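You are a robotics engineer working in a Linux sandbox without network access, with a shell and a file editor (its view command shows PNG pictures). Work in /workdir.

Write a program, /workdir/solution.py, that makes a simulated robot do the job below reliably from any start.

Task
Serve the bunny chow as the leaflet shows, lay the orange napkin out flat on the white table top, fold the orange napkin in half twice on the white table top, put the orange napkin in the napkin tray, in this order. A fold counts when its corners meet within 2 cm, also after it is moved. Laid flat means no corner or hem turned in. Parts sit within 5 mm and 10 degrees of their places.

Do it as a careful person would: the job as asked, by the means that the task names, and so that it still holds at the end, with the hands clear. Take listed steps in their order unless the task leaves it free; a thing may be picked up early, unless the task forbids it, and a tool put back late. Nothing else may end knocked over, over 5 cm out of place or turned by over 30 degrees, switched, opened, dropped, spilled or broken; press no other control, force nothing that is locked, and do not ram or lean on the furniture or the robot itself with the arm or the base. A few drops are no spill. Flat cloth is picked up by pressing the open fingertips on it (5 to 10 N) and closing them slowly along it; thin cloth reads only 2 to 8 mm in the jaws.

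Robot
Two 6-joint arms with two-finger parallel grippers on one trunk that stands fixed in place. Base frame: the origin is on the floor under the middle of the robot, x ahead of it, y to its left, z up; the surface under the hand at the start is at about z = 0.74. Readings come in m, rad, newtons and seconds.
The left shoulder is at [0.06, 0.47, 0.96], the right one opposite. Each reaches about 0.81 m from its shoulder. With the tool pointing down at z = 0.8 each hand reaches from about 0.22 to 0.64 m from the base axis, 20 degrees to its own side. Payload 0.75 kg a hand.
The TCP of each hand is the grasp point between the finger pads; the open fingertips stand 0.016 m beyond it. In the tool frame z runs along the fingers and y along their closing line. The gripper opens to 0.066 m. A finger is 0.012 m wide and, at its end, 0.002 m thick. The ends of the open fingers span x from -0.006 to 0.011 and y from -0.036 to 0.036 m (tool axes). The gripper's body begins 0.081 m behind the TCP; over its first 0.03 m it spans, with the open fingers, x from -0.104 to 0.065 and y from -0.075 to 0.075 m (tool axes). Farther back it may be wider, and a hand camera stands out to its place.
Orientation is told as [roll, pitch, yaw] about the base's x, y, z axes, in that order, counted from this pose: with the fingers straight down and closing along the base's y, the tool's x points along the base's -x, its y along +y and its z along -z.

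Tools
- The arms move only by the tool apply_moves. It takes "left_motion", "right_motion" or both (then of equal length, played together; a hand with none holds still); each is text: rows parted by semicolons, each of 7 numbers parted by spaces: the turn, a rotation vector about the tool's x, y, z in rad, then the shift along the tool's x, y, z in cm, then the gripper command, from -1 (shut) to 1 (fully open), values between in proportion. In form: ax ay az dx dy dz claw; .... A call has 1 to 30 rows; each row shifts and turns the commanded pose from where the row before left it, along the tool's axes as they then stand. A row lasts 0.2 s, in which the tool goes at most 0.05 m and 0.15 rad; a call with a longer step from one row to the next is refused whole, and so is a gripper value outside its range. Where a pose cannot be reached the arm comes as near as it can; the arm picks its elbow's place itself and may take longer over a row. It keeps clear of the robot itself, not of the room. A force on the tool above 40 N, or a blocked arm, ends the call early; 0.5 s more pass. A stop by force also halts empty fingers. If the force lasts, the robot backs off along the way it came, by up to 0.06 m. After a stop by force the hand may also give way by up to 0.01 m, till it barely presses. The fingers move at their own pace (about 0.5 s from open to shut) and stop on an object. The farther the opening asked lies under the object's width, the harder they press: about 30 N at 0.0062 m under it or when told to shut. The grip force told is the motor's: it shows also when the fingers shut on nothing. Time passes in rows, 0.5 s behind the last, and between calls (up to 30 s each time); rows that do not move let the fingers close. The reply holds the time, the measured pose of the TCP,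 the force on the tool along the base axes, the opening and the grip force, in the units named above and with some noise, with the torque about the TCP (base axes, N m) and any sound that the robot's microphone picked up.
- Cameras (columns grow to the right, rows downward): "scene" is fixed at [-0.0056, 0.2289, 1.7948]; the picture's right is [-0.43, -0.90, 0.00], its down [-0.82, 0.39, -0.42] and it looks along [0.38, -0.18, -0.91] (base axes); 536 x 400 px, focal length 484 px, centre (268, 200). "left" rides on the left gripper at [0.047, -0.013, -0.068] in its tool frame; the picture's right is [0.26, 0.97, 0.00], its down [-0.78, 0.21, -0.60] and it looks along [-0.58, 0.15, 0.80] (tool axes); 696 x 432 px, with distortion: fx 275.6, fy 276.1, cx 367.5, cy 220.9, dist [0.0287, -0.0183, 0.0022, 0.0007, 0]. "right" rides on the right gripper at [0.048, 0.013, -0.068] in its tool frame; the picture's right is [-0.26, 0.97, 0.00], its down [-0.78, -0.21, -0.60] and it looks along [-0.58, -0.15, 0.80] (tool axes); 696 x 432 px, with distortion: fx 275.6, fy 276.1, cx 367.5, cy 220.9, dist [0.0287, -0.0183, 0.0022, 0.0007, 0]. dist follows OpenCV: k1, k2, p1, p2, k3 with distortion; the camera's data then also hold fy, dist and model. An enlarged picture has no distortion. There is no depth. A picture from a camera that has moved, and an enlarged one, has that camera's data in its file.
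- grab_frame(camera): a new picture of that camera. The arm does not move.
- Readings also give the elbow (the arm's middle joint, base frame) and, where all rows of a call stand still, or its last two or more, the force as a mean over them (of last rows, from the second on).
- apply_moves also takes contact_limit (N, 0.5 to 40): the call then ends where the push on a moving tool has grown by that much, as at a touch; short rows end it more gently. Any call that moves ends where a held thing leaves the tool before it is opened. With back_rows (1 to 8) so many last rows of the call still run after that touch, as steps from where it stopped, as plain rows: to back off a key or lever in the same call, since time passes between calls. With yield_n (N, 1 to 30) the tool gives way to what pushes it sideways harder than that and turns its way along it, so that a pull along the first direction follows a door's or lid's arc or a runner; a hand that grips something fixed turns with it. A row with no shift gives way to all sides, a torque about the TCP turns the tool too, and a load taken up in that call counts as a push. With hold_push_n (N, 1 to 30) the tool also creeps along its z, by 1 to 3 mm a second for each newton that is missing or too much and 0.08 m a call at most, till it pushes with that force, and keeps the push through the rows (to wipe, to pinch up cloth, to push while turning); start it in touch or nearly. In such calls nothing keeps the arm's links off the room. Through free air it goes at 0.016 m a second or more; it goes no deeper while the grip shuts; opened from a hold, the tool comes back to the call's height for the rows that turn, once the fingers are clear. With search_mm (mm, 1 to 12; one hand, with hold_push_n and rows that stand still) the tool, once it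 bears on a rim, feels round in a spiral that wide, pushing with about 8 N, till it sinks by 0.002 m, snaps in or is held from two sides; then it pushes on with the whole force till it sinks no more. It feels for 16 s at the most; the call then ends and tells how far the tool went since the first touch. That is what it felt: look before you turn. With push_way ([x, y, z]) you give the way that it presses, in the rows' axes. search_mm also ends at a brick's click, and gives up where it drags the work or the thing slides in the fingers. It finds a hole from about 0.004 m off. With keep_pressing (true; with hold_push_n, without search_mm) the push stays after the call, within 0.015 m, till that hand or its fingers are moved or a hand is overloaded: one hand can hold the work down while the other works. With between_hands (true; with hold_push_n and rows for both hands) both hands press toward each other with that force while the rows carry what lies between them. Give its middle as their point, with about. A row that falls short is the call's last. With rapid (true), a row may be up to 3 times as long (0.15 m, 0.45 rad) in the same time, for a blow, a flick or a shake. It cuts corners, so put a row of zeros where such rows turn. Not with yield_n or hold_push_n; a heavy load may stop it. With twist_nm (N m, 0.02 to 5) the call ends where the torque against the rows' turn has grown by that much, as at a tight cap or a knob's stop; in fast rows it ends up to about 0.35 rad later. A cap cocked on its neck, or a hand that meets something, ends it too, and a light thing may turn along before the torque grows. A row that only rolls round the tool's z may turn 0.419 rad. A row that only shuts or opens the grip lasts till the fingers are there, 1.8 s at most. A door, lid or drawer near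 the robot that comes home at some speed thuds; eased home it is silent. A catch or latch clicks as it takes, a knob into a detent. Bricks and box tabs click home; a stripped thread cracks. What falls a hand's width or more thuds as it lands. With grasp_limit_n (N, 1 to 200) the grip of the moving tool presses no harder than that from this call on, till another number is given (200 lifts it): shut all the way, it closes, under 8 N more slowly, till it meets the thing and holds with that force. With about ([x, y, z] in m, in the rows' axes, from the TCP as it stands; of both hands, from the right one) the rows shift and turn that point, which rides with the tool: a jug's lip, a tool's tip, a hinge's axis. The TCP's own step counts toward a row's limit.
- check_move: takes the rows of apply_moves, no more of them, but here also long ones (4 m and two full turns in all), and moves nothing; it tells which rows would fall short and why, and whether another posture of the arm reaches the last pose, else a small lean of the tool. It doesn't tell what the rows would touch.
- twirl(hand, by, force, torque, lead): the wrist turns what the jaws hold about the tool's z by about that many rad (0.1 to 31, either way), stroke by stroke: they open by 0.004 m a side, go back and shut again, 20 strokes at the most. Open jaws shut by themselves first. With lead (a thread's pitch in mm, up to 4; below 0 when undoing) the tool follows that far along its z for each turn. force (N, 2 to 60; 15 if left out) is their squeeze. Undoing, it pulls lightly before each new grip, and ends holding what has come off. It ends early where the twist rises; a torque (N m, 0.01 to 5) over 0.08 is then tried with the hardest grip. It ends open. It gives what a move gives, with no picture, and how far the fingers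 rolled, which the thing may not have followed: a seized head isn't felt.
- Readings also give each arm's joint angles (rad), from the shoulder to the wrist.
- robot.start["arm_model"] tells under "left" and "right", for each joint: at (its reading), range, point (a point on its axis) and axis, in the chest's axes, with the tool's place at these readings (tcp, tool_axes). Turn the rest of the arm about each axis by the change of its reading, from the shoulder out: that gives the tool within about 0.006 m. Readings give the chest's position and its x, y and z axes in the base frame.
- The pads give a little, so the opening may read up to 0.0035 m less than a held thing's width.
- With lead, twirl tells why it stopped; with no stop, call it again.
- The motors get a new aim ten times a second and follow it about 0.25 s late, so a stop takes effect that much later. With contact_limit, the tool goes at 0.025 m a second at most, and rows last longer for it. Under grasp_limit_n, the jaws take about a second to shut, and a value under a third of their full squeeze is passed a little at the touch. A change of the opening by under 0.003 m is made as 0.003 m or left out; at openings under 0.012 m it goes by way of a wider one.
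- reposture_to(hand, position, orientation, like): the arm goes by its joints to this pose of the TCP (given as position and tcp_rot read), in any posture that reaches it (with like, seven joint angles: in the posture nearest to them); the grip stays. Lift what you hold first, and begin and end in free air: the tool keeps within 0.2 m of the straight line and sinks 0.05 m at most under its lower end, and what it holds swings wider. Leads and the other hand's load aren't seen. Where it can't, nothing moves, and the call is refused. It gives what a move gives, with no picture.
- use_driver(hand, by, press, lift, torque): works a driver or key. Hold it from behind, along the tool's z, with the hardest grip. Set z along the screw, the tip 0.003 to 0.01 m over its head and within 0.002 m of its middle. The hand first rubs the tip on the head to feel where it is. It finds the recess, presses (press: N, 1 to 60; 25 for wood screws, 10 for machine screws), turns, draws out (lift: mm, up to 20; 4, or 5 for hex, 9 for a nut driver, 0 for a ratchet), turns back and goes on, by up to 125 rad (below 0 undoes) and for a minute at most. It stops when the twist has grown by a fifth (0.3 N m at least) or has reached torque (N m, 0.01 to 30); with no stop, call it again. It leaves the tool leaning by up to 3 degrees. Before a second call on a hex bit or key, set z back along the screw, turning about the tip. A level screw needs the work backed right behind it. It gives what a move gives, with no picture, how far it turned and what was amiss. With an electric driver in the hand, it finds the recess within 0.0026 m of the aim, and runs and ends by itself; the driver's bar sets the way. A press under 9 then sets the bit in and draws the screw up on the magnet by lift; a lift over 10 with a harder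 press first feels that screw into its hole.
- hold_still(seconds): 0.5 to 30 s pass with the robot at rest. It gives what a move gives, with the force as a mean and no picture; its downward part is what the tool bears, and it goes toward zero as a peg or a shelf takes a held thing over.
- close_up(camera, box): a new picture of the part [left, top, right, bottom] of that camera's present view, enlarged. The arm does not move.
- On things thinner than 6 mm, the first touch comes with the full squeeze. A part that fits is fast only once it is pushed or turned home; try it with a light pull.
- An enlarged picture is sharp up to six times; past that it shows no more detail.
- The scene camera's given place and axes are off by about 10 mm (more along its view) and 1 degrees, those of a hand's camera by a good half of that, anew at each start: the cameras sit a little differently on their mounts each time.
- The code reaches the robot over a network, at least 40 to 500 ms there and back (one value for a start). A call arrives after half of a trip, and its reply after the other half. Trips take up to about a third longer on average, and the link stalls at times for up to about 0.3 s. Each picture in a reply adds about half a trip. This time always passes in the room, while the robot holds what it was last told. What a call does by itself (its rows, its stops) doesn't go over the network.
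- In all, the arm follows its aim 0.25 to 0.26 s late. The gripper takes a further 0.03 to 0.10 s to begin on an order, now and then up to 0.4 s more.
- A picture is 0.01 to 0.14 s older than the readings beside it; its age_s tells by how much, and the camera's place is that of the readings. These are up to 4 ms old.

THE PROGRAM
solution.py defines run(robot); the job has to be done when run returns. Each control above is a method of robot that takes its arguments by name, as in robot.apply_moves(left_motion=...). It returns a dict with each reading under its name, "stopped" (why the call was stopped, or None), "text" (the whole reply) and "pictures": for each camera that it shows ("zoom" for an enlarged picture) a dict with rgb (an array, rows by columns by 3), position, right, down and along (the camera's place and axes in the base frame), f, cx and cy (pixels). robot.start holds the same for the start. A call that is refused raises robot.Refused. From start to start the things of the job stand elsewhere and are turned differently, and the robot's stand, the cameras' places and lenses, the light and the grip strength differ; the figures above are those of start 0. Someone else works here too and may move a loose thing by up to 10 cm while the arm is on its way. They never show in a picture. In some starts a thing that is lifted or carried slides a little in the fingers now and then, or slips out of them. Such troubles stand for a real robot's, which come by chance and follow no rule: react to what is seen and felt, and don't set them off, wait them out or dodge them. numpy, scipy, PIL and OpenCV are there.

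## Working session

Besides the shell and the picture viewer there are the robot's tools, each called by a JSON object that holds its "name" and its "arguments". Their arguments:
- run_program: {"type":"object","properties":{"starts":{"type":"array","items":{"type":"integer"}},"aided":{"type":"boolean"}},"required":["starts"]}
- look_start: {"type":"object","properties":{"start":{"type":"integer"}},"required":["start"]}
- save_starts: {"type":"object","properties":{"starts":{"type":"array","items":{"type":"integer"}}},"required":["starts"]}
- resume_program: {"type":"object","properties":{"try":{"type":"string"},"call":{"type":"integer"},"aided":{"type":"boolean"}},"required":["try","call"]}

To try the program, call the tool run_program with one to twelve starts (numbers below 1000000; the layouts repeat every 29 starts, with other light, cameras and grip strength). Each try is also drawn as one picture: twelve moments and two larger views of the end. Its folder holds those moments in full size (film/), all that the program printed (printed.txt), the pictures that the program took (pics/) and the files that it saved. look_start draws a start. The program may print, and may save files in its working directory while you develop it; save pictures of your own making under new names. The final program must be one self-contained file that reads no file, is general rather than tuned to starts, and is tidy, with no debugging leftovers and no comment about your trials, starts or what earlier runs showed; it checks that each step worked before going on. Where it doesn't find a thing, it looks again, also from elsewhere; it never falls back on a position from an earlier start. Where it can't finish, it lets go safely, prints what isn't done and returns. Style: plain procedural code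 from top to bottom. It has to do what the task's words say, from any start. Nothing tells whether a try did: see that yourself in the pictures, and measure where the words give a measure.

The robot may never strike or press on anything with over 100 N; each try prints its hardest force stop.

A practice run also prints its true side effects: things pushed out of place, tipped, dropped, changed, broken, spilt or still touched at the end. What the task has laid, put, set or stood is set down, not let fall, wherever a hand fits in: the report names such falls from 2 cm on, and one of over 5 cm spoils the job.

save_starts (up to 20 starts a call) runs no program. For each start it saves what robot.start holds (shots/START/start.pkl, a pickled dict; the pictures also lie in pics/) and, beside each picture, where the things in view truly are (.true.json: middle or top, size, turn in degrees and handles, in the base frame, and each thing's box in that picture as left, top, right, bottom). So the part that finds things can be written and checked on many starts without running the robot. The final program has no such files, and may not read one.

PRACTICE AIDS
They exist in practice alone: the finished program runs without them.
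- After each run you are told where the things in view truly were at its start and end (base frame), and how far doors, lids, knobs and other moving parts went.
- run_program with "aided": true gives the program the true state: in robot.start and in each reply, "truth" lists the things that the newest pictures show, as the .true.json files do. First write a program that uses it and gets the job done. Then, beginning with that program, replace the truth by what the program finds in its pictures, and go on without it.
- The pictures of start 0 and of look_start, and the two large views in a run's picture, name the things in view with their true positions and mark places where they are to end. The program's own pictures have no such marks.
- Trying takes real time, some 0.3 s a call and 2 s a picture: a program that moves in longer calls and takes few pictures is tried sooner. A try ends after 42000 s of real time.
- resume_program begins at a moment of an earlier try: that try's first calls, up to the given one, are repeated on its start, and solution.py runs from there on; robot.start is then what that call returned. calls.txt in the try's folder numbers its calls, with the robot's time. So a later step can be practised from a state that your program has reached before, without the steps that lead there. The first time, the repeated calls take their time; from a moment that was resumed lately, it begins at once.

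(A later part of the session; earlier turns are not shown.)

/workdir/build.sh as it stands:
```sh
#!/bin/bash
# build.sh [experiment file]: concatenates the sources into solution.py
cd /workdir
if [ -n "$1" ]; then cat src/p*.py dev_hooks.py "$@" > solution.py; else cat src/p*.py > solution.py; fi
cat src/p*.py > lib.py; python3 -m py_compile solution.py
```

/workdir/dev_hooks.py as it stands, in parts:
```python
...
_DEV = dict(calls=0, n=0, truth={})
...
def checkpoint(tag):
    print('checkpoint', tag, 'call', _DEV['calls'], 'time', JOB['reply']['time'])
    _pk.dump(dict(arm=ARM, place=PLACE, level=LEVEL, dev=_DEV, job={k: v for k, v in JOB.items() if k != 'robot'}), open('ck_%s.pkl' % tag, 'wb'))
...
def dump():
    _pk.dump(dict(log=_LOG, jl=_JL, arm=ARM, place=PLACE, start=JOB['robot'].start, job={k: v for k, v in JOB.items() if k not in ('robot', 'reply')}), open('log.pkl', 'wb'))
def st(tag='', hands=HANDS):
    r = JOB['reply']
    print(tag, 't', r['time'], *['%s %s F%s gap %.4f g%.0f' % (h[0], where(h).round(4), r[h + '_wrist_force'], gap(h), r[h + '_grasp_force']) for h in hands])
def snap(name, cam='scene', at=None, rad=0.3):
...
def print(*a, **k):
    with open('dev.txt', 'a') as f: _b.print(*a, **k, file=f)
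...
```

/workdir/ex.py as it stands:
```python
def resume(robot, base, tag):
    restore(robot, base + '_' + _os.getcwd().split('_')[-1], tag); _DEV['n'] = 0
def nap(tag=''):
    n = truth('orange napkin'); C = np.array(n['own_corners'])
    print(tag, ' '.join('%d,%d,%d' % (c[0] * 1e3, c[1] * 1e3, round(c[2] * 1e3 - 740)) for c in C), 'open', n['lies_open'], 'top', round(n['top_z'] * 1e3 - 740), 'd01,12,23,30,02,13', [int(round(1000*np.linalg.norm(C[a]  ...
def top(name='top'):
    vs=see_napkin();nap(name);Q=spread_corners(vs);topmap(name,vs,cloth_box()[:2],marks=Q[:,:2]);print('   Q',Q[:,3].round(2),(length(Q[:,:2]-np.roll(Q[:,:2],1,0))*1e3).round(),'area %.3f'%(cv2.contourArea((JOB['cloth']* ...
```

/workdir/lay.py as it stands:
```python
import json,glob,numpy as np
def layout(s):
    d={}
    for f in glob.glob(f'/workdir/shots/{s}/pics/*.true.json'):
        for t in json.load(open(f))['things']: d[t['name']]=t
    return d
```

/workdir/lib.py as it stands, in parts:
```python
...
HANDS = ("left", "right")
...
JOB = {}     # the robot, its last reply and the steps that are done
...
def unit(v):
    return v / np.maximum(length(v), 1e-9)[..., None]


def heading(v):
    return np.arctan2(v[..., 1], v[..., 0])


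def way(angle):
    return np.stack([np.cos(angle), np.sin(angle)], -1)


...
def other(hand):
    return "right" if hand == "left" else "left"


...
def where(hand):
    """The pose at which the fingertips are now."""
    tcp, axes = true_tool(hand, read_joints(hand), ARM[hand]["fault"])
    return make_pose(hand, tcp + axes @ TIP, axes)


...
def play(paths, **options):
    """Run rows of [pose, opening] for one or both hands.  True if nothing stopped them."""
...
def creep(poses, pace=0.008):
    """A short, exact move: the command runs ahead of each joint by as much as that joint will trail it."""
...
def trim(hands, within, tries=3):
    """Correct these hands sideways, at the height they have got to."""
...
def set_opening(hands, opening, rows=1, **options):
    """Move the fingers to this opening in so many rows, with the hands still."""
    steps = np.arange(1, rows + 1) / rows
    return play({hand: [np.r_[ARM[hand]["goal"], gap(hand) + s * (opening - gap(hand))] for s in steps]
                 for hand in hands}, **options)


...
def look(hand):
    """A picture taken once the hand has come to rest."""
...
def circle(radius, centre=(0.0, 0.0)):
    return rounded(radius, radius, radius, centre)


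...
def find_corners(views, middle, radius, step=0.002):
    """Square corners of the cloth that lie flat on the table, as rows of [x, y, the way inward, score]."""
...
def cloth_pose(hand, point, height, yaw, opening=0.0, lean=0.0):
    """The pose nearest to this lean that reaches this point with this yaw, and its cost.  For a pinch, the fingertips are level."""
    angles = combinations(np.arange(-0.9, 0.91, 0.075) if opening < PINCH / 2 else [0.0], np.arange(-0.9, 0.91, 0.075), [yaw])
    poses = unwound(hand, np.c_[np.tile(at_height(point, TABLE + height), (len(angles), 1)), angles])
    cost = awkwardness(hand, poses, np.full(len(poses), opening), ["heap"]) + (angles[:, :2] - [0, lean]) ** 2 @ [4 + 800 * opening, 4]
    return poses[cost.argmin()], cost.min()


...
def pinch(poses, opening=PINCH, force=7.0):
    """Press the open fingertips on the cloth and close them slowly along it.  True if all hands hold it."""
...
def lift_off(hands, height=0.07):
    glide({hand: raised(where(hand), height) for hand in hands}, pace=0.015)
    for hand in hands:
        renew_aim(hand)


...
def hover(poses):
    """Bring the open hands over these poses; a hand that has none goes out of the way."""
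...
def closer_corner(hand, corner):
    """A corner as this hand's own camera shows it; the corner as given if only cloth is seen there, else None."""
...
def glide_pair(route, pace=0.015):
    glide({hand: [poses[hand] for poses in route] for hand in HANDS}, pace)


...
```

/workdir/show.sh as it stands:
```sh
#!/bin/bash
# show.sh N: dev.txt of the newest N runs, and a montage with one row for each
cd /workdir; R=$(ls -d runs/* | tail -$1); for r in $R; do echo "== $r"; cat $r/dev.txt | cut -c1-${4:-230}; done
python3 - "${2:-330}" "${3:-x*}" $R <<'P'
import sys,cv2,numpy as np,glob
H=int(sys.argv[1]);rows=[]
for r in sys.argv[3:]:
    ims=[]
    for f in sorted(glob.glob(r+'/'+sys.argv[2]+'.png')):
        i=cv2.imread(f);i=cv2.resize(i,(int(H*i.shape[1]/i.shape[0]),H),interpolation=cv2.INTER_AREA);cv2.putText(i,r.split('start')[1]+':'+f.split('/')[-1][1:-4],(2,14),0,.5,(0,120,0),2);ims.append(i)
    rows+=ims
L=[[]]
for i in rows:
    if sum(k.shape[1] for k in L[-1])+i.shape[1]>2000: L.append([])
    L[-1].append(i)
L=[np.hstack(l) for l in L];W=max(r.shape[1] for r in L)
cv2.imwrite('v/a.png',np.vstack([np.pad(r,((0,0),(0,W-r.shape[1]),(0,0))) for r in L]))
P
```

```bash
cd /workdir && cat src/p2_sight.py | sed -n 1,260p
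```

```text
# ---------------------------------------------------------------- pictures

def camera_axes(picture):
    u, _, v = np.linalg.svd(np.array([picture["right"], picture["down"], picture["along"]], float).T)
    return u @ v


def camera_at(hand, tcp, axes, fault):
    """Place and axes of a hand's camera when its tool is here."""
    offset, mounted = ARM[hand]["mount"]
    return tcp + axes @ (offset + fault[9:12]), axes @ spin(fault[12:15]) @ mounted


def project(view, points):
    local = (points - view["eye"]) @ view["axes"]
    return local[..., :2] / np.maximum(local[..., 2:], 1e-4) * view["focal"] + view["centre"]


def ground_point(view, pixels, z):
    """Where the rays through these pixels meet the level z."""
    ray = at_height((np.asarray(pixels, float) - view["centre"]) / view["focal"], 1.0) @ view["axes"].T
    return view["eye"] + ray * (z - view["eye"][2]) / np.minimum(ray[..., 2:], -1e-3)


def sample(image, pixels, outside=np.nan):
    pixels = np.clip(pixels, -9, 9999).astype(np.float32)
    return cv2.remap(image, pixels[..., 0], pixels[..., 1], cv2.INTER_LINEAR, borderValue=(outside,) * 3)


def finger_points(opening, sign, back):
    """The four corners of a finger's cross-section, so far behind its end (tool frame)."""
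    inner, outer = opening / 2 + 0.092 * back, opening / 2 + 0.0017 + 0.407 * back
    near, far, z = 0.0085 + 0.204 * back, -0.0014 - 0.352 * back, TIP[2] - back
    return np.array([[near, sign * outer, z], [near, sign * inner, z], [far, sign * inner, z], [far, sign * outer, z]])


def place_view(view):
    """Work out where a picture was taken from, and which part of it the fingers leave free."""
    hand, fault = view["hand"], ARM[view["hand"]]["fault"]
    tcp, axes = true_tool(hand, view["joints"], fault)
    view["eye"], view["axes"] = camera_at(hand, tcp, axes, fault)
    view["tool"] = (tcp + axes @ TIP, axes)
    free = view["inside"].copy()
    for sign in (-1, 1):
        wedge = np.vstack([finger_points(view["gap"], sign, back) for back in (0.0, 0.07)])
        root = np.vstack([finger_points(view["gap"], sign, back) for back in (0.033, 0.07)])
        root = np.vstack([root, finger_points(view["gap"] + 0.03, sign, 0.047), finger_points(view["gap"] + 0.05, sign, 0.06)])
        for points in (wedge, root):
            outline = cv2.convexHull(np.clip(project(view, tcp + points @ axes.T), -3000, 3000).astype(np.int32))
            cv2.fillConvexPoly(free, outline, 0)
    view["free"] = cv2.erode(free, np.ones((7, 7), np.uint8)) > 0
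    return view


def table_colour(rgb, cast):
    """The colour of the white table in this picture; cast is its hue, if that is known."""
    pixels = cv2.blur(rgb, (5, 5))[::4, ::4].reshape(-1, 3) + 1.0
    if cast is not None:
        grey = np.ptp(np.log(pixels / cast), axis=1) < 0.07
        grey &= pixels[:, 1] > 0.5 * cast[1]
        if grey.mean() < 0.1:
            return cast
        pixels = pixels[grey]
    colour = np.median(pixels[pixels[:, 2] >= np.percentile(pixels[:, 2], 75)], 0)
    return colour if cast is None else cast / cast[1] * colour[1]


def make_view(hand, picture):
    """A hand camera's picture, freed of distortion and measured against the table's colour.
    'tone' holds brightness, redness and yellowness as differences, 'hue' as log ratios."""
    focal = np.array([picture["f"], picture.get("fy", picture["f"])], float)
    centre = np.array([picture["cx"], picture["cy"]], float)
    matrix = np.array([[focal[0], 0, centre[0]], [0, focal[1], centre[1]], [0, 0, 1]])
    dist = np.array(picture.get("dist", np.zeros(5)), float)
    rgb = cv2.undistort(picture["rgb"], matrix, dist)
    inside = (cv2.undistort(np.full(rgb.shape[:2], 255, np.uint8), matrix, dist) == 255).astype(np.uint8)
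    white = table_colour(rgb, ARM[hand]["white"])
    level = (cv2.GaussianBlur(rgb.astype(np.float32), (0, 0), 0.7) / white).astype(np.float32)
    mix = np.array([[0, 1, 0], [1, -1, 0], [0, 1, -1]], np.float32)
    offset, mounted = ARM[hand]["mount"]
    axes = camera_axes(picture) @ mounted.T
    return place_view(dict(hand=hand, rgb=rgb, inside=inside, focal=focal, centre=centre, gap=gap(hand), white=white,
                           tone=cv2.transform(level, mix), hue=cv2.transform(np.log(level + 0.045), mix),
                           joints=inverse(hand, picture["position"] - axes @ offset, axes)))


def look(hand):
    """A picture taken once the hand has come to rest."""
    tcp, axes = read_tool(hand, JOB["reply"])
    last = tcp + axes @ ARM[hand]["mount"][0]
    for _ in range(4):
        picture = JOB["robot"].grab_frame(camera=hand)["pictures"][hand]
        moved, last = length(last - picture["position"]), np.array(picture["position"])
        if moved < 0.0007:
            break
    return make_view(hand, picture)


def look_closer(view, points):
    """An enlarged picture of the part of a view that shows these points."""
    pixels, size = project(view, points), np.array(view["rgb"].shape[1::-1])
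    half = np.clip(np.max((np.ptp(pixels, axis=0) + 30) / size), 0.25, 1.0) * size / 2
    middle = np.clip((pixels.min(0) + pixels.max(0)) / 2, half, size - half)
    box = np.r_[middle - half, middle + half].round().astype(int).tolist()
    return make_view(view["hand"], JOB["robot"].close_up(camera=view["hand"], box=box)["pictures"]["zoom"])


def shown(view, points):
    """The share of these points that lie in the free part of the picture."""
    return float(sample(view["free"].astype(np.float32), project(view, points)[None], 0.0).mean())


def between(value, low, high, soft):
    return np.clip(np.minimum(value - low, high - value) / soft + 0.5, 0, 1)


def likeness(view, stuff):
    """From 0 to 1: how much each pixel looks like this stuff; NaN where the fingers are."""
    light, red, yellow = np.moveaxis(view["hue"], -1, 0)
    if stuff == "table":
        like = between(np.hypot(red, yellow), -1, 0.055, 0.04) * between(light, -0.9, 9, 0.3)
    elif stuff == "dark wood":
        like = between(red, 0.07, 0.36, 0.06) * between(yellow - red, -0.25, 0.03, 0.06) * between(light, -9, -0.35, 0.2)
    elif stuff == "pale wood":
        like = between(red, 0.09, 0.29, 0.05) * between(yellow - red, 0.07, 0.33, 0.06) * between(light, -1.1, 9, 0.2)
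    elif stuff == "bread":
        like = between(red, 0.012, 0.1, 0.025) * between(yellow, 0.075, 0.25, 0.04) * between(light, -0.7, 9, 0.2)
    elif stuff == "orange":
        like = between(red, 0.28, 9, 0.1) * between(yellow, 0.3, 9, 0.1) * between(light, -1.3, 9, 0.2)
    elif stuff == "cloth":
        near = cv2.dilate(((red > 0.33) & (yellow > 0.2) & (light > -1.9)).astype(np.uint8), np.ones((15, 15), np.uint8))
        like = near * between(red, 0.12, 9, 0.1) * between(yellow, 0.06, 9, 0.04)
    elif stuff == "chutney":
        like = between(red, 0.15, 9, 0.1) * between(red - yellow, 0.1, 9, 0.1) * between(light, -9, -0.9, 0.3)
    else:
        like = between(red, -0.09, -0.008, 0.016) * between(yellow, 0.04, 0.2, 0.03) * between(light, -0.7, 9, 0.2)
    return np.where(view["free"], like, np.nan).astype(np.float32)


def grid(low, high, step):
    """Points of a level grid: rows run along x, columns along y."""
    return np.stack(np.meshgrid(*(np.arange(a, b, step) for a, b in zip(low, high)), indexing="ij"), -1)


def from_above(views, images, points):
    """The mean of what the pictures show at these points; NaN where none shows them."""
    total = weight = 0.0
    for view, image in zip(views, images):
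        seen = sample(image, project(view, points))
        steep = (unit(view["eye"] - points)[..., 2] ** 4) * ~np.isnan(seen) * ~behind_leaflet(view["eye"], points)
        total, weight = total + np.nan_to_num(seen) * steep, weight + steep
    return np.where(weight > 0.02, total / np.maximum(weight, 1e-9), np.nan).astype(np.float32)


# ---------------------------------------------------------------- the things' shapes

def rounded(half_x, half_y, radius, centre=(0.0, 0.0)):
    """A rectangle with round corners, anticlockwise; a circle where all three sizes agree."""
    angles = (np.arange(4)[:, None] + np.linspace(0, 1, 11)) * np.pi / 2
    corners = np.array([[1, 1], [-1, 1], [-1, -1], [1, -1]]) * [half_x - radius, half_y - radius]
    points = (corners[:, None] + radius * way(angles)).reshape(-1, 2) + centre
    return points[length(points - np.roll(points, 1, 0)) > 1e-6]


def circle(radius, centre=(0.0, 0.0)):
    return rounded(radius, radius, radius, centre)


def edge_points(loop, contrast, step):
    """Rows of [point, direction, contrast] along a closed anticlockwise loop in space.
    The contrast weighs how brightness, redness and yellowness differ inside from outside; NaN is any way."""
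    ends = np.vstack([loop, loop[:1]])
    run = np.r_[0, np.cumsum(length(np.diff(ends, axis=0)))]
    along = np.arange(step / 2, run[-1], step)
    piece = np.searchsorted(run, along) - 1
    direction = unit(ends[piece + 1] - ends[piece])
    points = ends[piece] + direction * (along - run[piece])[:, None]
    return np.c_[points, direction, np.tile(contrast, (len(along), 1))]


def as_seen(eye, points, z=0.0):
    """Where these points appear on the level z."""
    return eye[:2] + (points[:, :2] - eye[:2]) * ((eye[2] - z) / np.maximum(eye[2] - points[:, 2:3], 1e-3))


def silhouette(eye, *rings):
    """The outline of the convex body spanned by these (loop, height) rings."""
    points = np.vstack([at_height(loop, z) for loop, z in rings])
    return points[cv2.convexHull(as_seen(eye, points).astype(np.float32), returnPoints=False)[:, 0]]


def depth_in(loop, points):
    """How far these level points lie inside a loop; below 0 outside."""
    loop = (np.asarray(loop)[:, :2] * 1000).astype(np.float32)
    return np.array([cv2.pointPolygonTest(loop, (1000.0 * x, 1000.0 * y), True) for x, y in points]) / 1000


BOARD_TOP = 0.016
SPOON_SLOT = np.array([(-0.0177, -0.063), (0.0515, -0.063), (0.0515, -0.0726), (0.097, -0.0726),
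                       (0.097, -0.0394), (0.0515, -0.0394), (0.0515, -0.049), (-0.0177, -0.049)])
# The leaflet's steps in their order: each part's place on the board and the height of its underside.
SEATS = {"loaf": (-0.064, 0.0, 0.009), "plug": (-0.064, 0.0, 0.06), "chutney": (0.076, 0.05, 0.009),
         "carrot": (0.012, 0.05, 0.009), "raita": (0.044, -0.004, 0.009), "spoon": (0.0397, -0.056, 0.009)}
DISHES = ("chutney", "carrot", "raita")
# Half length, half width, corner radius and height.
SIZE = {"board": (0.112, 0.083, 0.01, BOARD_TOP), "tray": (0.1025, 0.1025, 0.012, 0.028),
        "loaf": (0.029, 0.038, 0.004, 0.06), "plug": (0.02, 0.028, 0.005, 0.024),
        "spoon": (0.0555, 0.015, 0.012, 0.012), "heap": (0.07, 0.07, 0.07, 0.06),
        **{dish: (0.0222, 0.0222, 0.0222, 0.032) for dish in DISHES}}
FOOTPRINT = {name: rounded(*size[:3]) for name, size in SIZE.items()}
PERIOD = {"board": np.pi, "tray": np.pi / 2, "loaf": np.pi, "plug": np.pi, "spoon": 2 * np.pi}
CAVITY = rounded(0.022, 0.03, 0.0001)
HANDLE = np.array([(-0.0555, -1.0), (-0.02, -1.0), (0.018, -0.8), (0.018, 0.8), (-0.02, 1.0), (-0.0555, 1.0)])
BOWL = circle(1.0) * [0.0205, 0.015]
# Convex bodies, each as (loop, height) rings.
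BODIES = {"board": [[(FOOTPRINT["board"], 0.0), (FOOTPRINT["board"], BOARD_TOP)]],
          "tray": [[(FOOTPRINT["tray"] * 0.976, 0.001), (FOOTPRINT["tray"], 0.026)]],
          "loaf": [[(FOOTPRINT["loaf"], 0.0), (FOOTPRINT["loaf"], 0.06)]],
          "plug": [[(rounded(0.02 - inset, 0.028 - inset, 0.005 - inset), z)
                    for inset, z in ((0.002, 0.001), (0.0, 0.005), (0.0, 0.019), (0.002, 0.023))]],
          "spoon": [[(HANDLE * [1, 0.0058 * np.sin(a)], 0.006 - 0.0058 * np.cos(a)) for a in np.arange(1, 6) * np.pi / 6],
                    [(BOWL * 0.75 + [0.035, 0], 0.001), (BOWL + [0.035, 0], 0.009)]],
          **{dish: [[(circle(0.019), 0.0), (FOOTPRINT[dish], 0.031)]] for dish in DISHES}}
ANY_WAY = (np.nan,) * 3
FILLING = {"chutney": (-2.5, 3, 0), "carrot": (-1, 5, 0), "raita": (2, -4, 6)}


def edges_of(name, eye, bread=ANY_WAY):
    """The edges of a thing that show from this eye, in the thing's frame (origin under its middle)."""
    outlines = [silhouette(eye, *rings) for rings in BODIES[name]]
    if name == "board":
        hollows = [rounded(0.0302, 0.0392, 0.0001, SEATS["loaf"][:2]), SPOON_SLOT] + [circle(0.0202, SEATS[d][:2]) for d in DISHES]
        return np.vstack([edge_points(outlines[0], (-4, 0, 0), 0.004)]
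                         + [edge_points(at_height(loop, BOARD_TOP), (-10, 0, 0), 0.004) for loop in hollows])
    if name == "tray":
        return edge_points(outlines[0], (0, 0, 7), 0.005)
    if name == "loaf":
        return np.vstack([edge_points(outlines[0], bread, 0.003), edge_points(at_height(CAVITY, 0.06), (-3, 2, 0), 0.002)])
    if name == "plug":
        return edge_points(outlines[0], bread, 0.002)
    if name == "spoon":
        rows = [edge_points(loop, (0, 2, 6), 0.002) for loop in outlines]
        return np.vstack([mine[depth_in(as_seen(eye, theirs), as_seen(eye, mine)) < -0.001] for mine, theirs in zip(rows, outlines[::-1])])
    mouth = at_height(circle(0.0194), 0.0315)
    filling = edge_points(at_height(circle(0.0184), 0.023), FILLING[name], 0.002)
    rim = at_height(circle(0.0225), 0.0315) if name == "carrot" else at_height(circle(0.021), 0.0325)
    return np.vstack([filling[depth_in(as_seen(eye, mouth), as_seen(eye, filling)) > 0.001],
                      edge_points(mouth, (-5, 0, 0), 0.002), edge_points(rim, (4, 0, 0), 0.002)])


# ---------------------------------------------------------------- fitting shapes to pictures

def find_edges(view, tone, points, directions, contrasts, reach):
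    """Search across each expected edge.  Gives the pixel found, the edge's normal and its strength."""
    pixels = project(view, points)
    along = unit(project(view, points + 0.001 * directions) - pixels)
    normal = np.c_[-along[:, 1], along[:, 0]]
    steps = np.arange(-reach - 1.5, reach + 1.6, 0.5)
```

```bash
cd /workdir && python3 - <<'P'
from lay import *
for s in range(29):
    d=layout(s)
    if s==0: print({k:{q:v for q,v in t.items() if q!='box'} for k,t in d.items() if 'table' in k or 'leaflet' in k or 'tray' in k or 'napkin' in k})
    tb=[t for k,t in d.items() if 'table' in k]; lf=[t for k,t in d.items() if 'leaflet' in k]; tr=[t for k,t in d.items() if 'tray' in k];bd=[t for k,t in d.items() if 'board' in k]
    print(s,[ (t.get('centre') or t.get('top'), t.get('yaw')) for t in tb+lf+tr+bd])
P
sed -n 420,460p src/p2_sight.py
```

```text
{'orange napkin': {'name': 'orange napkin', 'centre': [0.471, 0.186, 0.759], 'corners': [[0.577, 0.158, 0.744], [0.531, 0.258, 0.743], [0.391, 0.2, 0.741], [0.506, 0.051, 0.741]], 'top_z': 0.805, 'own_corners': [[0.447, 0.205, 0.741], [0.422, 0.133, 0.749], [0.506, 0.051, 0.741], [0.531, 0.258, 0.743]], 'lies_open': 0.28}, 'tray': {'name': 'tray', 'top': [0.389, 0.428, 0.745], 'size': [0.195, 0.195], 'yaw': -78.0}, 'napkin tray': {'name': 'napkin tray', 'centre': [0.389, 0.428, 0.754], 'size': [0.205, 0.205, 0.028], 'yaw': -78.0, 'tilt': 0, 'foot_top_z': [0.74, 0.768]}, 'leaflet': {'name': 'leaflet', 'centre': [0.715, -0.168, 0.873], 'size': [0.42, 0.193, 0.265], 'yaw': -92.0, 'tilt': 0, 'foot_top_z': [0.74, 1.005]}}
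0 [([0.715, -0.168, 0.873], -92.0), ([0.389, 0.428, 0.745], -78.0), ([0.389, 0.428, 0.754], -78.0), ([0.292, -0.208, 0.748], -93.0)]
1 [([0.556, 0.04, 0.74], -90.0), ([0.769, -0.151, 0.873], -91.0), ([0.38, 0.401, 0.745], -88.0), ([0.38, 0.401, 0.754], -88.0), ([0.341, -0.168, 0.748], -96.0)]
2 [([0.506, 0.04, 0.74], -90.0), ([0.714, -0.152, 0.873], -89.0), ([0.346, 0.463, 0.745], -79.0), ([0.346, 0.463, 0.754], -79.0), ([0.314, -0.221, 0.748], 91.0)]
3 [([0.456, 0.04, 0.74], -90.0), ([0.654, -0.123, 0.873], -88.0), ([0.365, 0.44, 0.745], -117.0), ([0.365, 0.44, 0.754], -117.0), ([0.263, -0.196, 0.748], -91.0)]
4 [([0.506, -0.01, 0.74], -90.0), ([0.716, -0.152, 0.873], -88.0), ([0.449, 0.347, 0.745], -73.0), ([0.449, 0.347, 0.754], -73.0), ([0.306, -0.225, 0.748], -90.0)]
5 [([0.556, -0.06, 0.74], -90.0), ([0.428, 0.373, 0.745], -123.0), ([0.428, 0.373, 0.754], -123.0), ([0.329, -0.271, 0.748], -88.0)]
6 [([0.606, 0.09, 0.74], -90.0), ([0.493, 0.513, 0.745], -94.0), ([0.414, -0.07, 0.748], 92.0)]
7 [([0.506, 0.14, 0.74], -90.0), ([0.715, -0.024, 0.873], -91.0), ([0.343, 0.558, 0.745], -71.0), ([0.343, 0.558, 0.754], -71.0), ([0.313, -0.077, 0.748], -88.0)]
8 [([0.506, 0.04, 0.74], -90.0), ([0.707, -0.158, 0.873], -91.0), ([0.357, 0.433, 0.745], -79.0), ([0.357, 0.433, 0.754], -79.0), ([0.293, -0.067, 0.748], -87.0)]
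9 [([0.456, -0.06, 0.74], -90.0), ([0.644, -0.21, 0.873], -90.0), ([0.358, 0.328, 0.745], -99.0), ([0.358, 0.328, 0.754], -99.0), ([0.245, -0.292, 0.748], -82.0)]
10 [([0.556, 0.09, 0.74], -90.0), ([0.493, 0.509, 0.745], -93.0), ([0.356, -0.125, 0.748], -90.0)]
11 [([0.556, 0.04, 0.74], -90.0), ([0.761, -0.127, 0.873], -90.0), ([0.355, 0.346, 0.745], -91.0), ([0.355, 0.346, 0.754], -91.0), ([0.331, -0.171, 0.748], -87.0)]
12 [([0.556, -0.06, 0.74], -90.0), ([0.754, -0.231, 0.873], -89.0), ([0.466, 0.298, 0.745], -106.0), ([0.466, 0.298, 0.754], -106.0), ([0.354, -0.242, 0.748], -80.0)]
13 [([0.506, -0.01, 0.74], -90.0), ([0.692, -0.094, 0.873], -95.0), ([0.331, 0.303, 0.745], -92.0), ([0.331, 0.303, 0.754], -92.0), ([0.319, -0.219, 0.748], -88.0)]
14 [([0.556, 0.04, 0.74], -90.0), ([0.516, 0.475, 0.745], -113.0), ([0.342, -0.11, 0.748], -89.0)]
15 [([0.456, 0.09, 0.74], -90.0), ([0.669, -0.075, 0.873], -89.0), ([0.355, 0.514, 0.745], -108.0), ([0.355, 0.514, 0.754], -108.0), ([0.242, -0.133, 0.748], -95.0)]
16 [([0.506, 0.14, 0.74], -90.0), ([0.691, -0.014, 0.873], -81.0), ([0.321, 0.474, 0.745], -82.0), ([0.321, 0.474, 0.754], -82.0), ([0.306, -0.004, 0.748], -95.0)]
17 [([0.556, 0.09, 0.74], -90.0), ([0.734, -0.087, 0.873], -95.0), ([0.432, 0.474, 0.745], -102.0), ([0.432, 0.474, 0.754], -102.0), ([0.361, -0.017, 0.748], 90.0)]
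18 [([0.506, 0.09, 0.74], -90.0), ([0.313, 0.453, 0.745], -93.0), ([0.313, 0.453, 0.754], -93.0), ([0.306, -0.125, 0.748], -90.0)]
19 [([0.556, 0.04, 0.74], -90.0), ([0.753, -0.145, 0.873], -93.0), ([0.45, 0.402, 0.745], -80.0), ([0.352, -0.203, 0.748], -100.0)]
20 [([0.506, 0.04, 0.74], -90.0), ([0.707, -0.164, 0.873], -89.0), ([0.461, 0.447, 0.745], -60.0), ([0.461, 0.447, 0.754], -60.0), ([0.346, -0.206, 0.748], -93.0)]
21 [([0.506, -0.01, 0.74], -90.0), ([0.424, 0.349, 0.745], -119.0), ([0.424, 0.349, 0.754], -119.0), ([0.332, -0.269, 0.748], -71.0)]
22 [([0.506, -0.06, 0.74], -90.0), ([0.705, -0.26, 0.873], -90.0), ([0.304, 0.348, 0.745], -91.0), ([0.304, 0.348, 0.754], -91.0), ([0.325, -0.299, 0.748], -81.0)]
23 [([0.506, 0.04, 0.74], -90.0), ([0.702, -0.206, 0.873], -90.0), ([0.443, 0.449, 0.745], -110.0), ([0.443, 0.449, 0.754], -110.0), ([0.319, -0.168, 0.748], -90.0)]
24 [([0.506, -0.06, 0.74], -90.0), ([0.702, -0.267, 0.873], -94.0), ([0.371, 0.346, 0.745], -53.0), ([0.371, 0.346, 0.754], -53.0), ([0.301, -0.174, 0.748], -85.0)]
25 [([0.506, 0.04, 0.74], -90.0), ([0.704, -0.14, 0.873], -85.0), ([0.403, 0.452, 0.745], -67.0), ([0.403, 0.452, 0.754], -67.0), ([0.289, -0.176, 0.748], -89.0)]
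26 [([0.506, 0.04, 0.74], -90.0), ([0.713, -0.164, 0.873], -92.0), ([0.311, 0.446, 0.745], -88.0), ([0.311, 0.446, 0.754], -88.0), ([0.307, -0.17, 0.748], -96.0)]
27 [([0.456, -0.01, 0.74], -90.0), ([0.662, -0.172, 0.873], -92.0), ([0.362, 0.382, 0.745], -80.0), ([0.362, 0.382, 0.754], -80.0), ([0.277, -0.242, 0.748], -4.0)]
28 [([0.456, -0.01, 0.74], -90.0), ([0.663, -0.126, 0.873], -90.0), ([0.395, 0.43, 0.745], -99.0), ([0.245, -0.225, 0.748], -81.0)]

# The leaflet leans back from its lower edge, whose middle and direction are its place.
LEAFLET_HALF, LEAFLET_HEIGHT, LEAFLET_SLOPE = 0.21, 0.265, 0.45


def before_leaflet(points):
    return LEAFLET_SLOPE * (points[..., 2] - TABLE) - own_frame(PLACE["leaflet"], points)[..., 0]


def behind_leaflet(eye, points):
    if "leaflet" not in PLACE:
        return np.zeros(points.shape[:-1], bool)
    ahead, beyond = before_leaflet(eye), np.minimum(before_leaflet(points), 0)
    crossing = eye + (points - eye) * (ahead / (ahead - beyond + 1e-9))[..., None]
    return (beyond < 0) & (np.abs(own_frame(PLACE["leaflet"], crossing)[..., 1]) < LEAFLET_HALF + 0.015)


def find_leaflet(views):
    """Its lower edge shows as the nearest thin dark line of its length on the table."""
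    step, best = 0.0015, (0.0, None)
    points = at_height(grid((0.42, -0.7), (0.85, 0.6), step), TABLE + 0.002)
    valleys = []
    for view in views:
        light = cv2.GaussianBlur(sample(np.where(view["free"], view["hue"][..., 0], np.nan), project(view, points)), (5, 3), 0)
        beside = np.minimum(light[:-6], light[6:])
        valleys.append((beside - light[3:-3]) * (beside > -0.6))
    valleys, points = np.array(valleys), points[3:-3]
    seen = (~np.isnan(valleys)).sum(0)
    line_like = np.nan_to_num(np.clip(valleys / 0.08, -0.3, 1)).sum(0) / np.maximum(seen, 1)
    line_like = ndimage.maximum_filter1d(line_like, 3, axis=0).astype(np.float32)
    span = int(2 * LEAFLET_HALF / step)
    for yaw in np.arange(-0.3, 0.3, 0.008):
        shear = np.array([[1, 0, 0], [-np.tan(yaw), 1, np.tan(yaw) * points.shape[1] / 2]])
        straight = cv2.warpAffine(line_like, shear, line_like.shape[::-1], flags=cv2.WARP_INVERSE_MAP | cv2.INTER_LINEAR)
        score = cv2.blur(straight, (span, 1), borderType=cv2.BORDER_CONSTANT)
        score = score - 0.5 * (cv2.blur(straight, (span + 80, 1), borderType=cv2.BORDER_CONSTANT) * (span + 80) - score * span) / 80
        row, column = np.unravel_index(score.argmax(), score.shape)
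        if score.max() > best[0]:
            x, y = points[row, column, :2]
            best = (float(score.max()), np.array([x - np.tan(yaw) * (column - points.shape[1] / 2) * step - 0.003, y, yaw]))
    return best[1], best[0]
```

```bash
cd /workdir && cat > e17.py <<'P'
def fold_over(lift, land, inside=.024, opening=.036, apex=.11, lean=-.4, short=None):
    d = unit(sum(land[h][:2]-lift[h][:2] for h in HANDS)); 
    S = {h: way(heading(d)+np.pi/2)*np.sign(way(heading(d)+np.pi/2)@(lift[other(h)][:2]-lift[h][:2])) for h in HANDS}
    def at(h,p,z,op=0.0): return cloth_pose(h,p,z,heading(S[h]),op,lean)[0]
    def grasp(): return {h: at(h,lift[h][:2]+(inside-opening/2)*d+.014*S[h],0.0,opening) for h in HANDS}
    hover(grasp())
    for h in HANDS:
        c=closer_corner(h,lift[h])
        if c is not None: lift[h]=c
    P=grasp();print(P)
    ok=pinch(P,opening,7.0);nap('pinched')
    for h in HANDS: snap('p',h)
    if not ok: return
    short=inside if short is None else short
    A={h:where(h)[:2] for h in HANDS}
    def end(): return {h: land[h][:2]-short*d+.014*S[h] for h in HANDS}
    def arc(fs):
        B=end();return [{h:at(h,A[h]+(B[h]-A[h])*(1-np.cos(f))/2,.004+apex*np.sin(f)) for h in HANDS} for f in fs]
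    mid=(land['left'][:2]+lift['right'][:2])/2
    glide_pair(arc(np.pi*np.array([.15,.3,.4,.5])));nap('apex');snap('apex',at=[*mid,.78],rad=.22)
    glide_pair(arc(np.pi*np.array([.6,.7,.8])));nap('late');snap('late',at=[*mid,.78],rad=.22)
    for h in HANDS:
        v=look(h);f=find_corners([v],land[h][:2],.04,.002);print('   land',h,land[h],f[:2]);cv2.imwrite('x%02d_l%s.png'%(_DEV['n'],h),v['rgb'][...,::-1])
        if len(f): land[h]=f[0]
    glide_pair(arc(np.pi*np.array([.88,.94])))
    creep(arc([np.pi])[0]);trim(HANDS,.002);nap('down');st();print(end())
    for h in HANDS: snap('d',h)
    set_opening(HANDS,.03,3);nap('open')
    lift_off(HANDS);nap('off')
    JOB['cloth']=mid+circle(.1)
def run(robot):
    resume(robot,'059','flat')
    try:
        vs,Q=top()
        fold_over(dict(left=Q[0],right=Q[3]),dict(left=Q[1],right=Q[2]));vs,Q=top();checkpoint('f1')
    finally: dump()
P
./build.sh ex.py e17.py
```

```text
(no output)
```

{"name": "resume_program", "arguments": {"try": "059_start13", "call": 340, "aided": true}}

```text
start 13: the program ran to its end; ended at 579 s after 53 calls; force stops 0; side effects: none; picture: runs/062_start13/film.png
truly, at the start (base frame, m): serving board middle [0.319, -0.219, 0.748], turned -88.0 degrees; curry-filled loaf middle [0.512, -0.316, 0.77], turned -111.0 degrees; bread plug middle [0.318, -0.527, 0.752], turned -5.0 degrees; sambal spoon middle [0.523, -0.102, 0.746], turned -70.0 degrees; carrot sambal dish middle [0.562, -0.445, 0.756], turned 80.0 degrees; chutney dish middle [0.366, -0.397, 0.756], turned -163.0 degrees; raita dish middle [0.291, -0.387, 0.756], turned 123.0 degrees; orange napkin middle [0.392, 0.056, 0.756], its own corners [[0.351, 0.074, 0.74], [0.337, 0.007, 0.755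], [0.47, -0.067, 0.741], [0.454, 0.163, 0.743]], 35% lying open; white table top top [0.506, -0.01, 0.74], turned -90.0 degrees; tray top [0.331, 0.303, 0.745], turned -92.0 degrees; napkin tray middle [0.331, 0.303, 0.754], turned -92.0 degrees; leaflet middle [0.692, -0.094, 0.873], turned -95.0 degrees
truly, at the end (base frame, m): serving board middle [0.314, -0.307, 0.748], turned -86.0 degrees; curry-filled loaf middle [0.31, -0.245, 0.779], turned 94.0 degrees; bread plug middle [0.312, -0.246, 0.812], turned 94.0 degrees; sambal spoon middle [0.262, -0.349, 0.755], turned -86.0 degrees; carrot sambal dish middle [0.365, -0.315, 0.765], turned -6.0 degrees; chutney dish middle [0.369, -0.379, 0.765], turned 113.0 degrees; raita dish middle [0.313, -0.352, 0.765], turned 39.0 degrees; orange napkin middle [0.332, -0.003, 0.743], its own corners [[0.267, 0.142, 0.741], [0.257, -0.142, 0.741], [0.287, -0.135, 0.774], [0.305, 0.134, 0.758]], 47% lying open; white table top top [0.506, -0.01, 0.74], turned -90.0 degrees; tray top [0.331, 0.303, 0.745], turned -92.0 degrees; napkin tray middle [0.331, 0.303, 0.754], turned -92.0 degrees
```

```bash
cd /workdir && ./show.sh 1 400
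```

```text
== runs/062_start13
top 262,140,1 268,-146,1 558,-148,6 555,144,1 open 0.97 top 6 d01,12,23,30,02,13 [286, 290, 292, 293, 413, 408]
   Q [0.6  0.89 0.96 0.82] [294. 294. 284. 292.] area 0.941
   corner left [-0.002  0.004  0.08   0.377]
   corner right [-0.002  0.002  0.     0.124]
{'left': array([ 0.5406,  0.1387,  0.74  ,  0.    , -0.45  , -1.5674]), 'right': array([ 0.5485, -0.1293,  0.74  ,  0.    , -0.075 ,  1.5742])}
   touch [(array([ 0.7, -1.2,  2.2]), 7.3), (array([1.4, 1. , 3.4]), 6.7)] gap [0.0016, 0.005]
pinched 283,143,1 282,-147,1 555,-138,4 550,135,0 open 0.96 top 13 d01,12,23,30,02,13 [290, 273, 273, 267, 391, 389]
apex 280,143,1 279,-145,1 423,-143,94 417,137,97 open 0.58 top 109 d01,12,23,30,02,13 [288, 171, 280, 167, 333, 328]
late 274,144,1 279,-144,1 317,-142,58 309,135,58 open 0.48 top 71 d01,12,23,30,02,13 [288, 69, 277, 67, 295, 286]
   land left [0.2545 0.1427 5.6    0.895 ] [[0.2665 0.1507 5.52   0.8202]]
   land right [ 0.2645 -0.1413  0.8     0.9559] [[ 0.2745 -0.1413  0.8     0.9922]
 [ 0.2725 -0.1033  5.52    0.301 ]]
down 265,141,1 274,-143,1 302,-136,4 300,140,7 open 0.45 top 19 d01,12,23,30,02,13 [284, 29, 276, 36, 279, 284]
 t 555.5 l [ 0.2918  0.1378  0.7497 -0.0679 -0.3733 -1.5633] F[4.6, -5.8, -7.6] gap 0.0016 g26 r [ 0.298  -0.1267  0.7443 -0.1516 -0.1503  1.577 ] F[5.8, 7.4, -4.8] gap 0.0016 g26
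{'left': array([0.2906, 0.1368]), 'right': array([ 0.2985, -0.1272])}
open 267,142,1 259,-141,1 315,-145,17 305,134,18 open 0.46 top 29 d01,12,23,30,02,13 [283, 58, 279, 42, 291, 279]
off 267,142,1 257,-142,1 286,-135,34 305,134,18 open 0.47 top 34 d01,12,23,30,02,13 [284, 44, 270, 42, 280, 281]
top 267,142,1 257,-142,1 287,-135,34 305,134,18 open 0.47 top 34 d01,12,23,30,02,13 [284, 45, 270, 42, 280, 281]
   Q [0.9  0.86 0.88 0.65] [308. 134. 284. 137.] area 0.444
checkpoint f1 call 393 time 578.2
```

View /workdir/v/a.png

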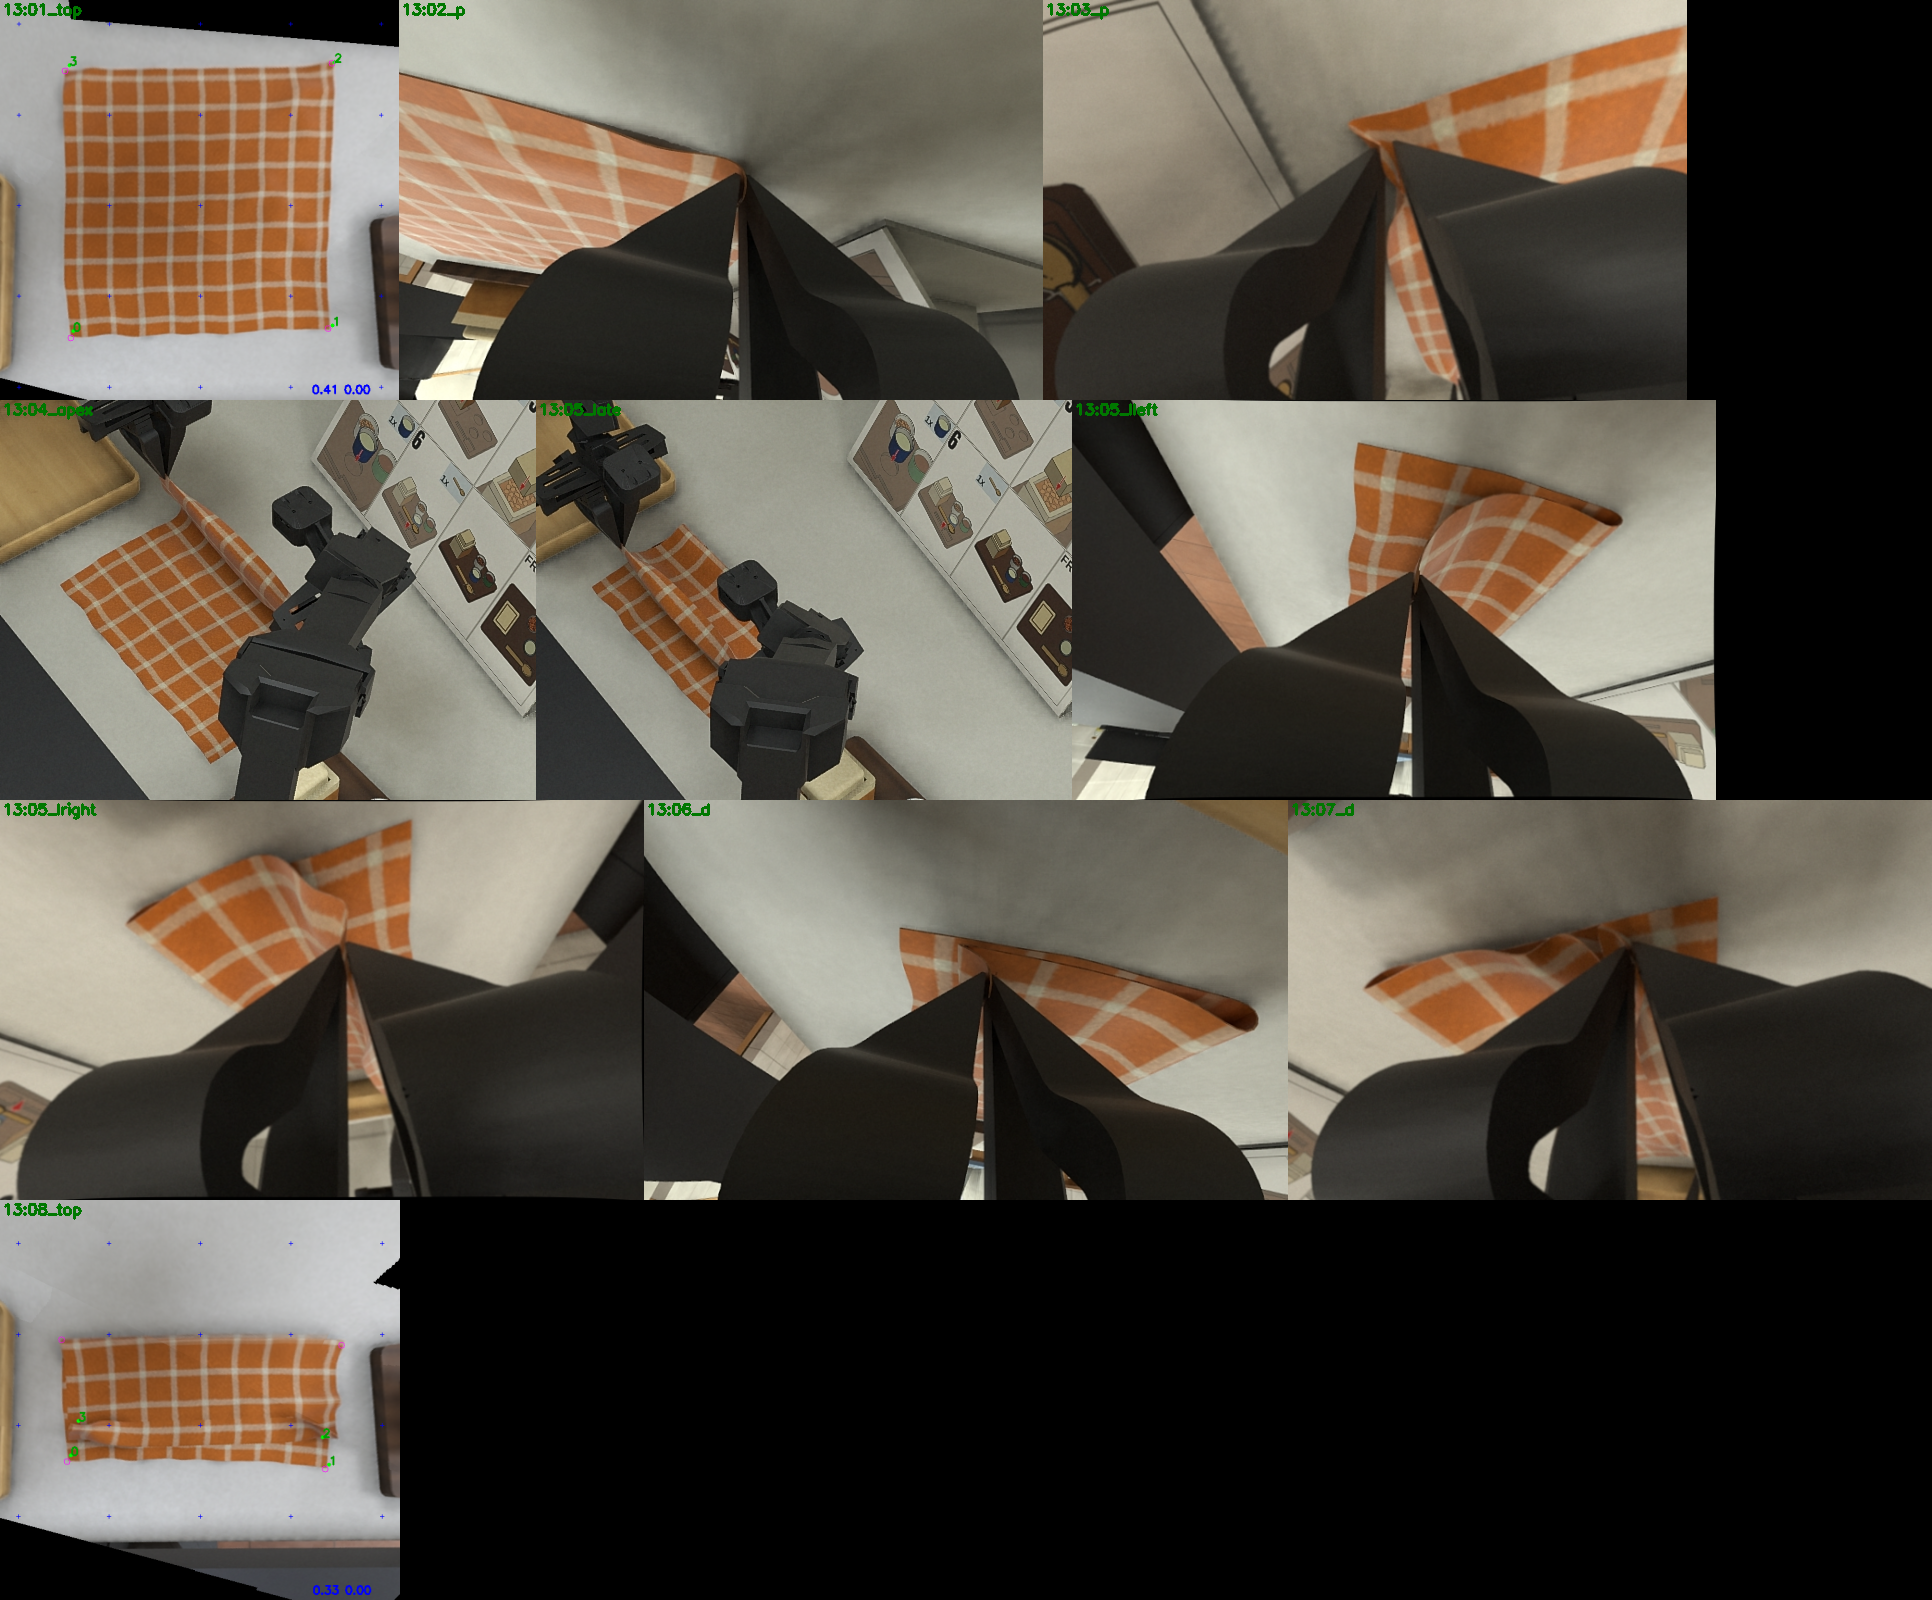

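```bash
cd /workdir && cat > e17.py <<'P'
def fold_over(lift, land, inside=.022, opening=.034, apex=.13, lean=-.4, short=None, sweep_z=.006, force=7.0, pics=True):
    d = unit(sum(land[h][:2]-lift[h][:2] for h in HANDS)); 
    S = {h: way(heading(d)+np.pi/2)*np.sign(way(heading(d)+np.pi/2)@(lift[other(h)][:2]-lift[h][:2])) for h in HANDS}
    def at(h,p,z,op=0.0): return cloth_pose(h,p,z,heading(S[h]),op,lean)[0]
    def grasp(): return {h: at(h,lift[h][:2]+(inside-opening/2)*d+.014*S[h],0.0,opening) for h in HANDS}
    hover(grasp())
    for h in HANDS:
        c=closer_corner(h,lift[h])
        if c is not None: lift[h]=c
    P=grasp();print(P)
    ok=pinch(P,opening,force);nap('pinched')
    if not ok: return
    short=inside if short is None else short
    A={h:where(h)[:2] for h in HANDS}
    for h in HANDS: land[h]=land[h]-np.r_[.014*d,0,0]
    def end(more=0.0): return {h: land[h][:2]+(more-short)*d+.014*S[h] for h in HANDS}
    def arc(fs):
        B=end();return [{h:at(h,A[h]+(B[h]-A[h])*f,.006+apex*(1-abs(2*f-1))) for h in HANDS} for f in fs]
    mid=(land['left'][:2]+lift['right'][:2])/2
    def again():
        for h in HANDS:
            v=look(h);f=find_corners([v],land[h][:2],.03,.002);print('   land',h,land[h],f[:1])
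            if len(f): land[h]=f[0]
    glide_pair(arc([.25,.5]));nap('apex');again()
    glide_pair(arc([.7,.85]));nap('late');again()
    creep(arc([1.0])[0]);trim(HANDS,.002);nap('down');st();print(end())
    for h in HANDS: snap('d',h)
    def rows(h,steps): return [np.r_[at(h,end(m)[h],sweep_z),o] for m,o in steps]
    play({h:rows(h,[(.003,.013),(.006,.016),(.009,.02),(.011,.024)]) for h in HANDS});nap('open');st()
    for h in HANDS: snap('o',h)
    play({h:rows(h,[(m,.024) for m in np.arange(.016,.052,.005)]) for h in HANDS});nap('swept');st()
    for h in HANDS: snap('s',h)
    lift_off(HANDS);nap('off')
    JOB['cloth']=mid+circle(.1)
def run(robot):
    resume(robot,'059','flat')
    try:
        vs,Q=top()
        fold_over(dict(left=Q[0],right=Q[3]),dict(left=Q[1],right=Q[2]));vs,Q=top();checkpoint('f1')
    finally: dump()
P
./build.sh ex.py e17.py
```

```text
(no output)
```

{"name": "resume_program", "arguments": {"try": "059_start13", "call": 340, "aided": true}}

```text
start 13: the program ran to its end; ended at 579 s after 52 calls; force stops 0; side effects: none; picture: runs/063_start13/film.png
truly, at the start (base frame, m): serving board middle [0.319, -0.219, 0.748], turned -88.0 degrees; curry-filled loaf middle [0.512, -0.316, 0.77], turned -111.0 degrees; bread plug middle [0.318, -0.527, 0.752], turned -5.0 degrees; sambal spoon middle [0.523, -0.102, 0.746], turned -70.0 degrees; carrot sambal dish middle [0.562, -0.445, 0.756], turned 80.0 degrees; chutney dish middle [0.366, -0.397, 0.756], turned -163.0 degrees; raita dish middle [0.291, -0.387, 0.756], turned 123.0 degrees; orange napkin middle [0.392, 0.056, 0.756], its own corners [[0.351, 0.074, 0.74], [0.337, 0.007, 0.755], [0.47, -0.067, 0.741], [0.454, 0.163, 0.743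]], 35% lying open; white table top top [0.506, -0.01, 0.74], turned -90.0 degrees; tray top [0.331, 0.303, 0.745], turned -92.0 degrees; napkin tray middle [0.331, 0.303, 0.754], turned -92.0 degrees; leaflet middle [0.692, -0.094, 0.873], turned -95.0 degrees
truly, at the end (base frame, m): serving board middle [0.314, -0.307, 0.748], turned -86.0 degrees; curry-filled loaf middle [0.31, -0.245, 0.779], turned 94.0 degrees; bread plug middle [0.312, -0.246, 0.812], turned 94.0 degrees; sambal spoon middle [0.262, -0.349, 0.755], turned -86.0 degrees; carrot sambal dish middle [0.365, -0.315, 0.765], turned -6.0 degrees; chutney dish middle [0.369, -0.379, 0.765], turned 113.0 degrees; raita dish middle [0.313, -0.352, 0.765], turned 39.0 degrees; orange napkin middle [0.305, -0.002, 0.742], its own corners [[0.228, 0.142, 0.741], [0.224, -0.143, 0.741], [0.243, -0.147, 0.741], [0.253, 0.135, 0.753]], 50% lying open; white table top top [0.506, -0.01, 0.74], turned -90.0 degrees; tray top [0.331, 0.303, 0.745], turned -92.0 degrees; napkin tray middle [0.331, 0.303, 0.754], turned -92.0 degrees
```

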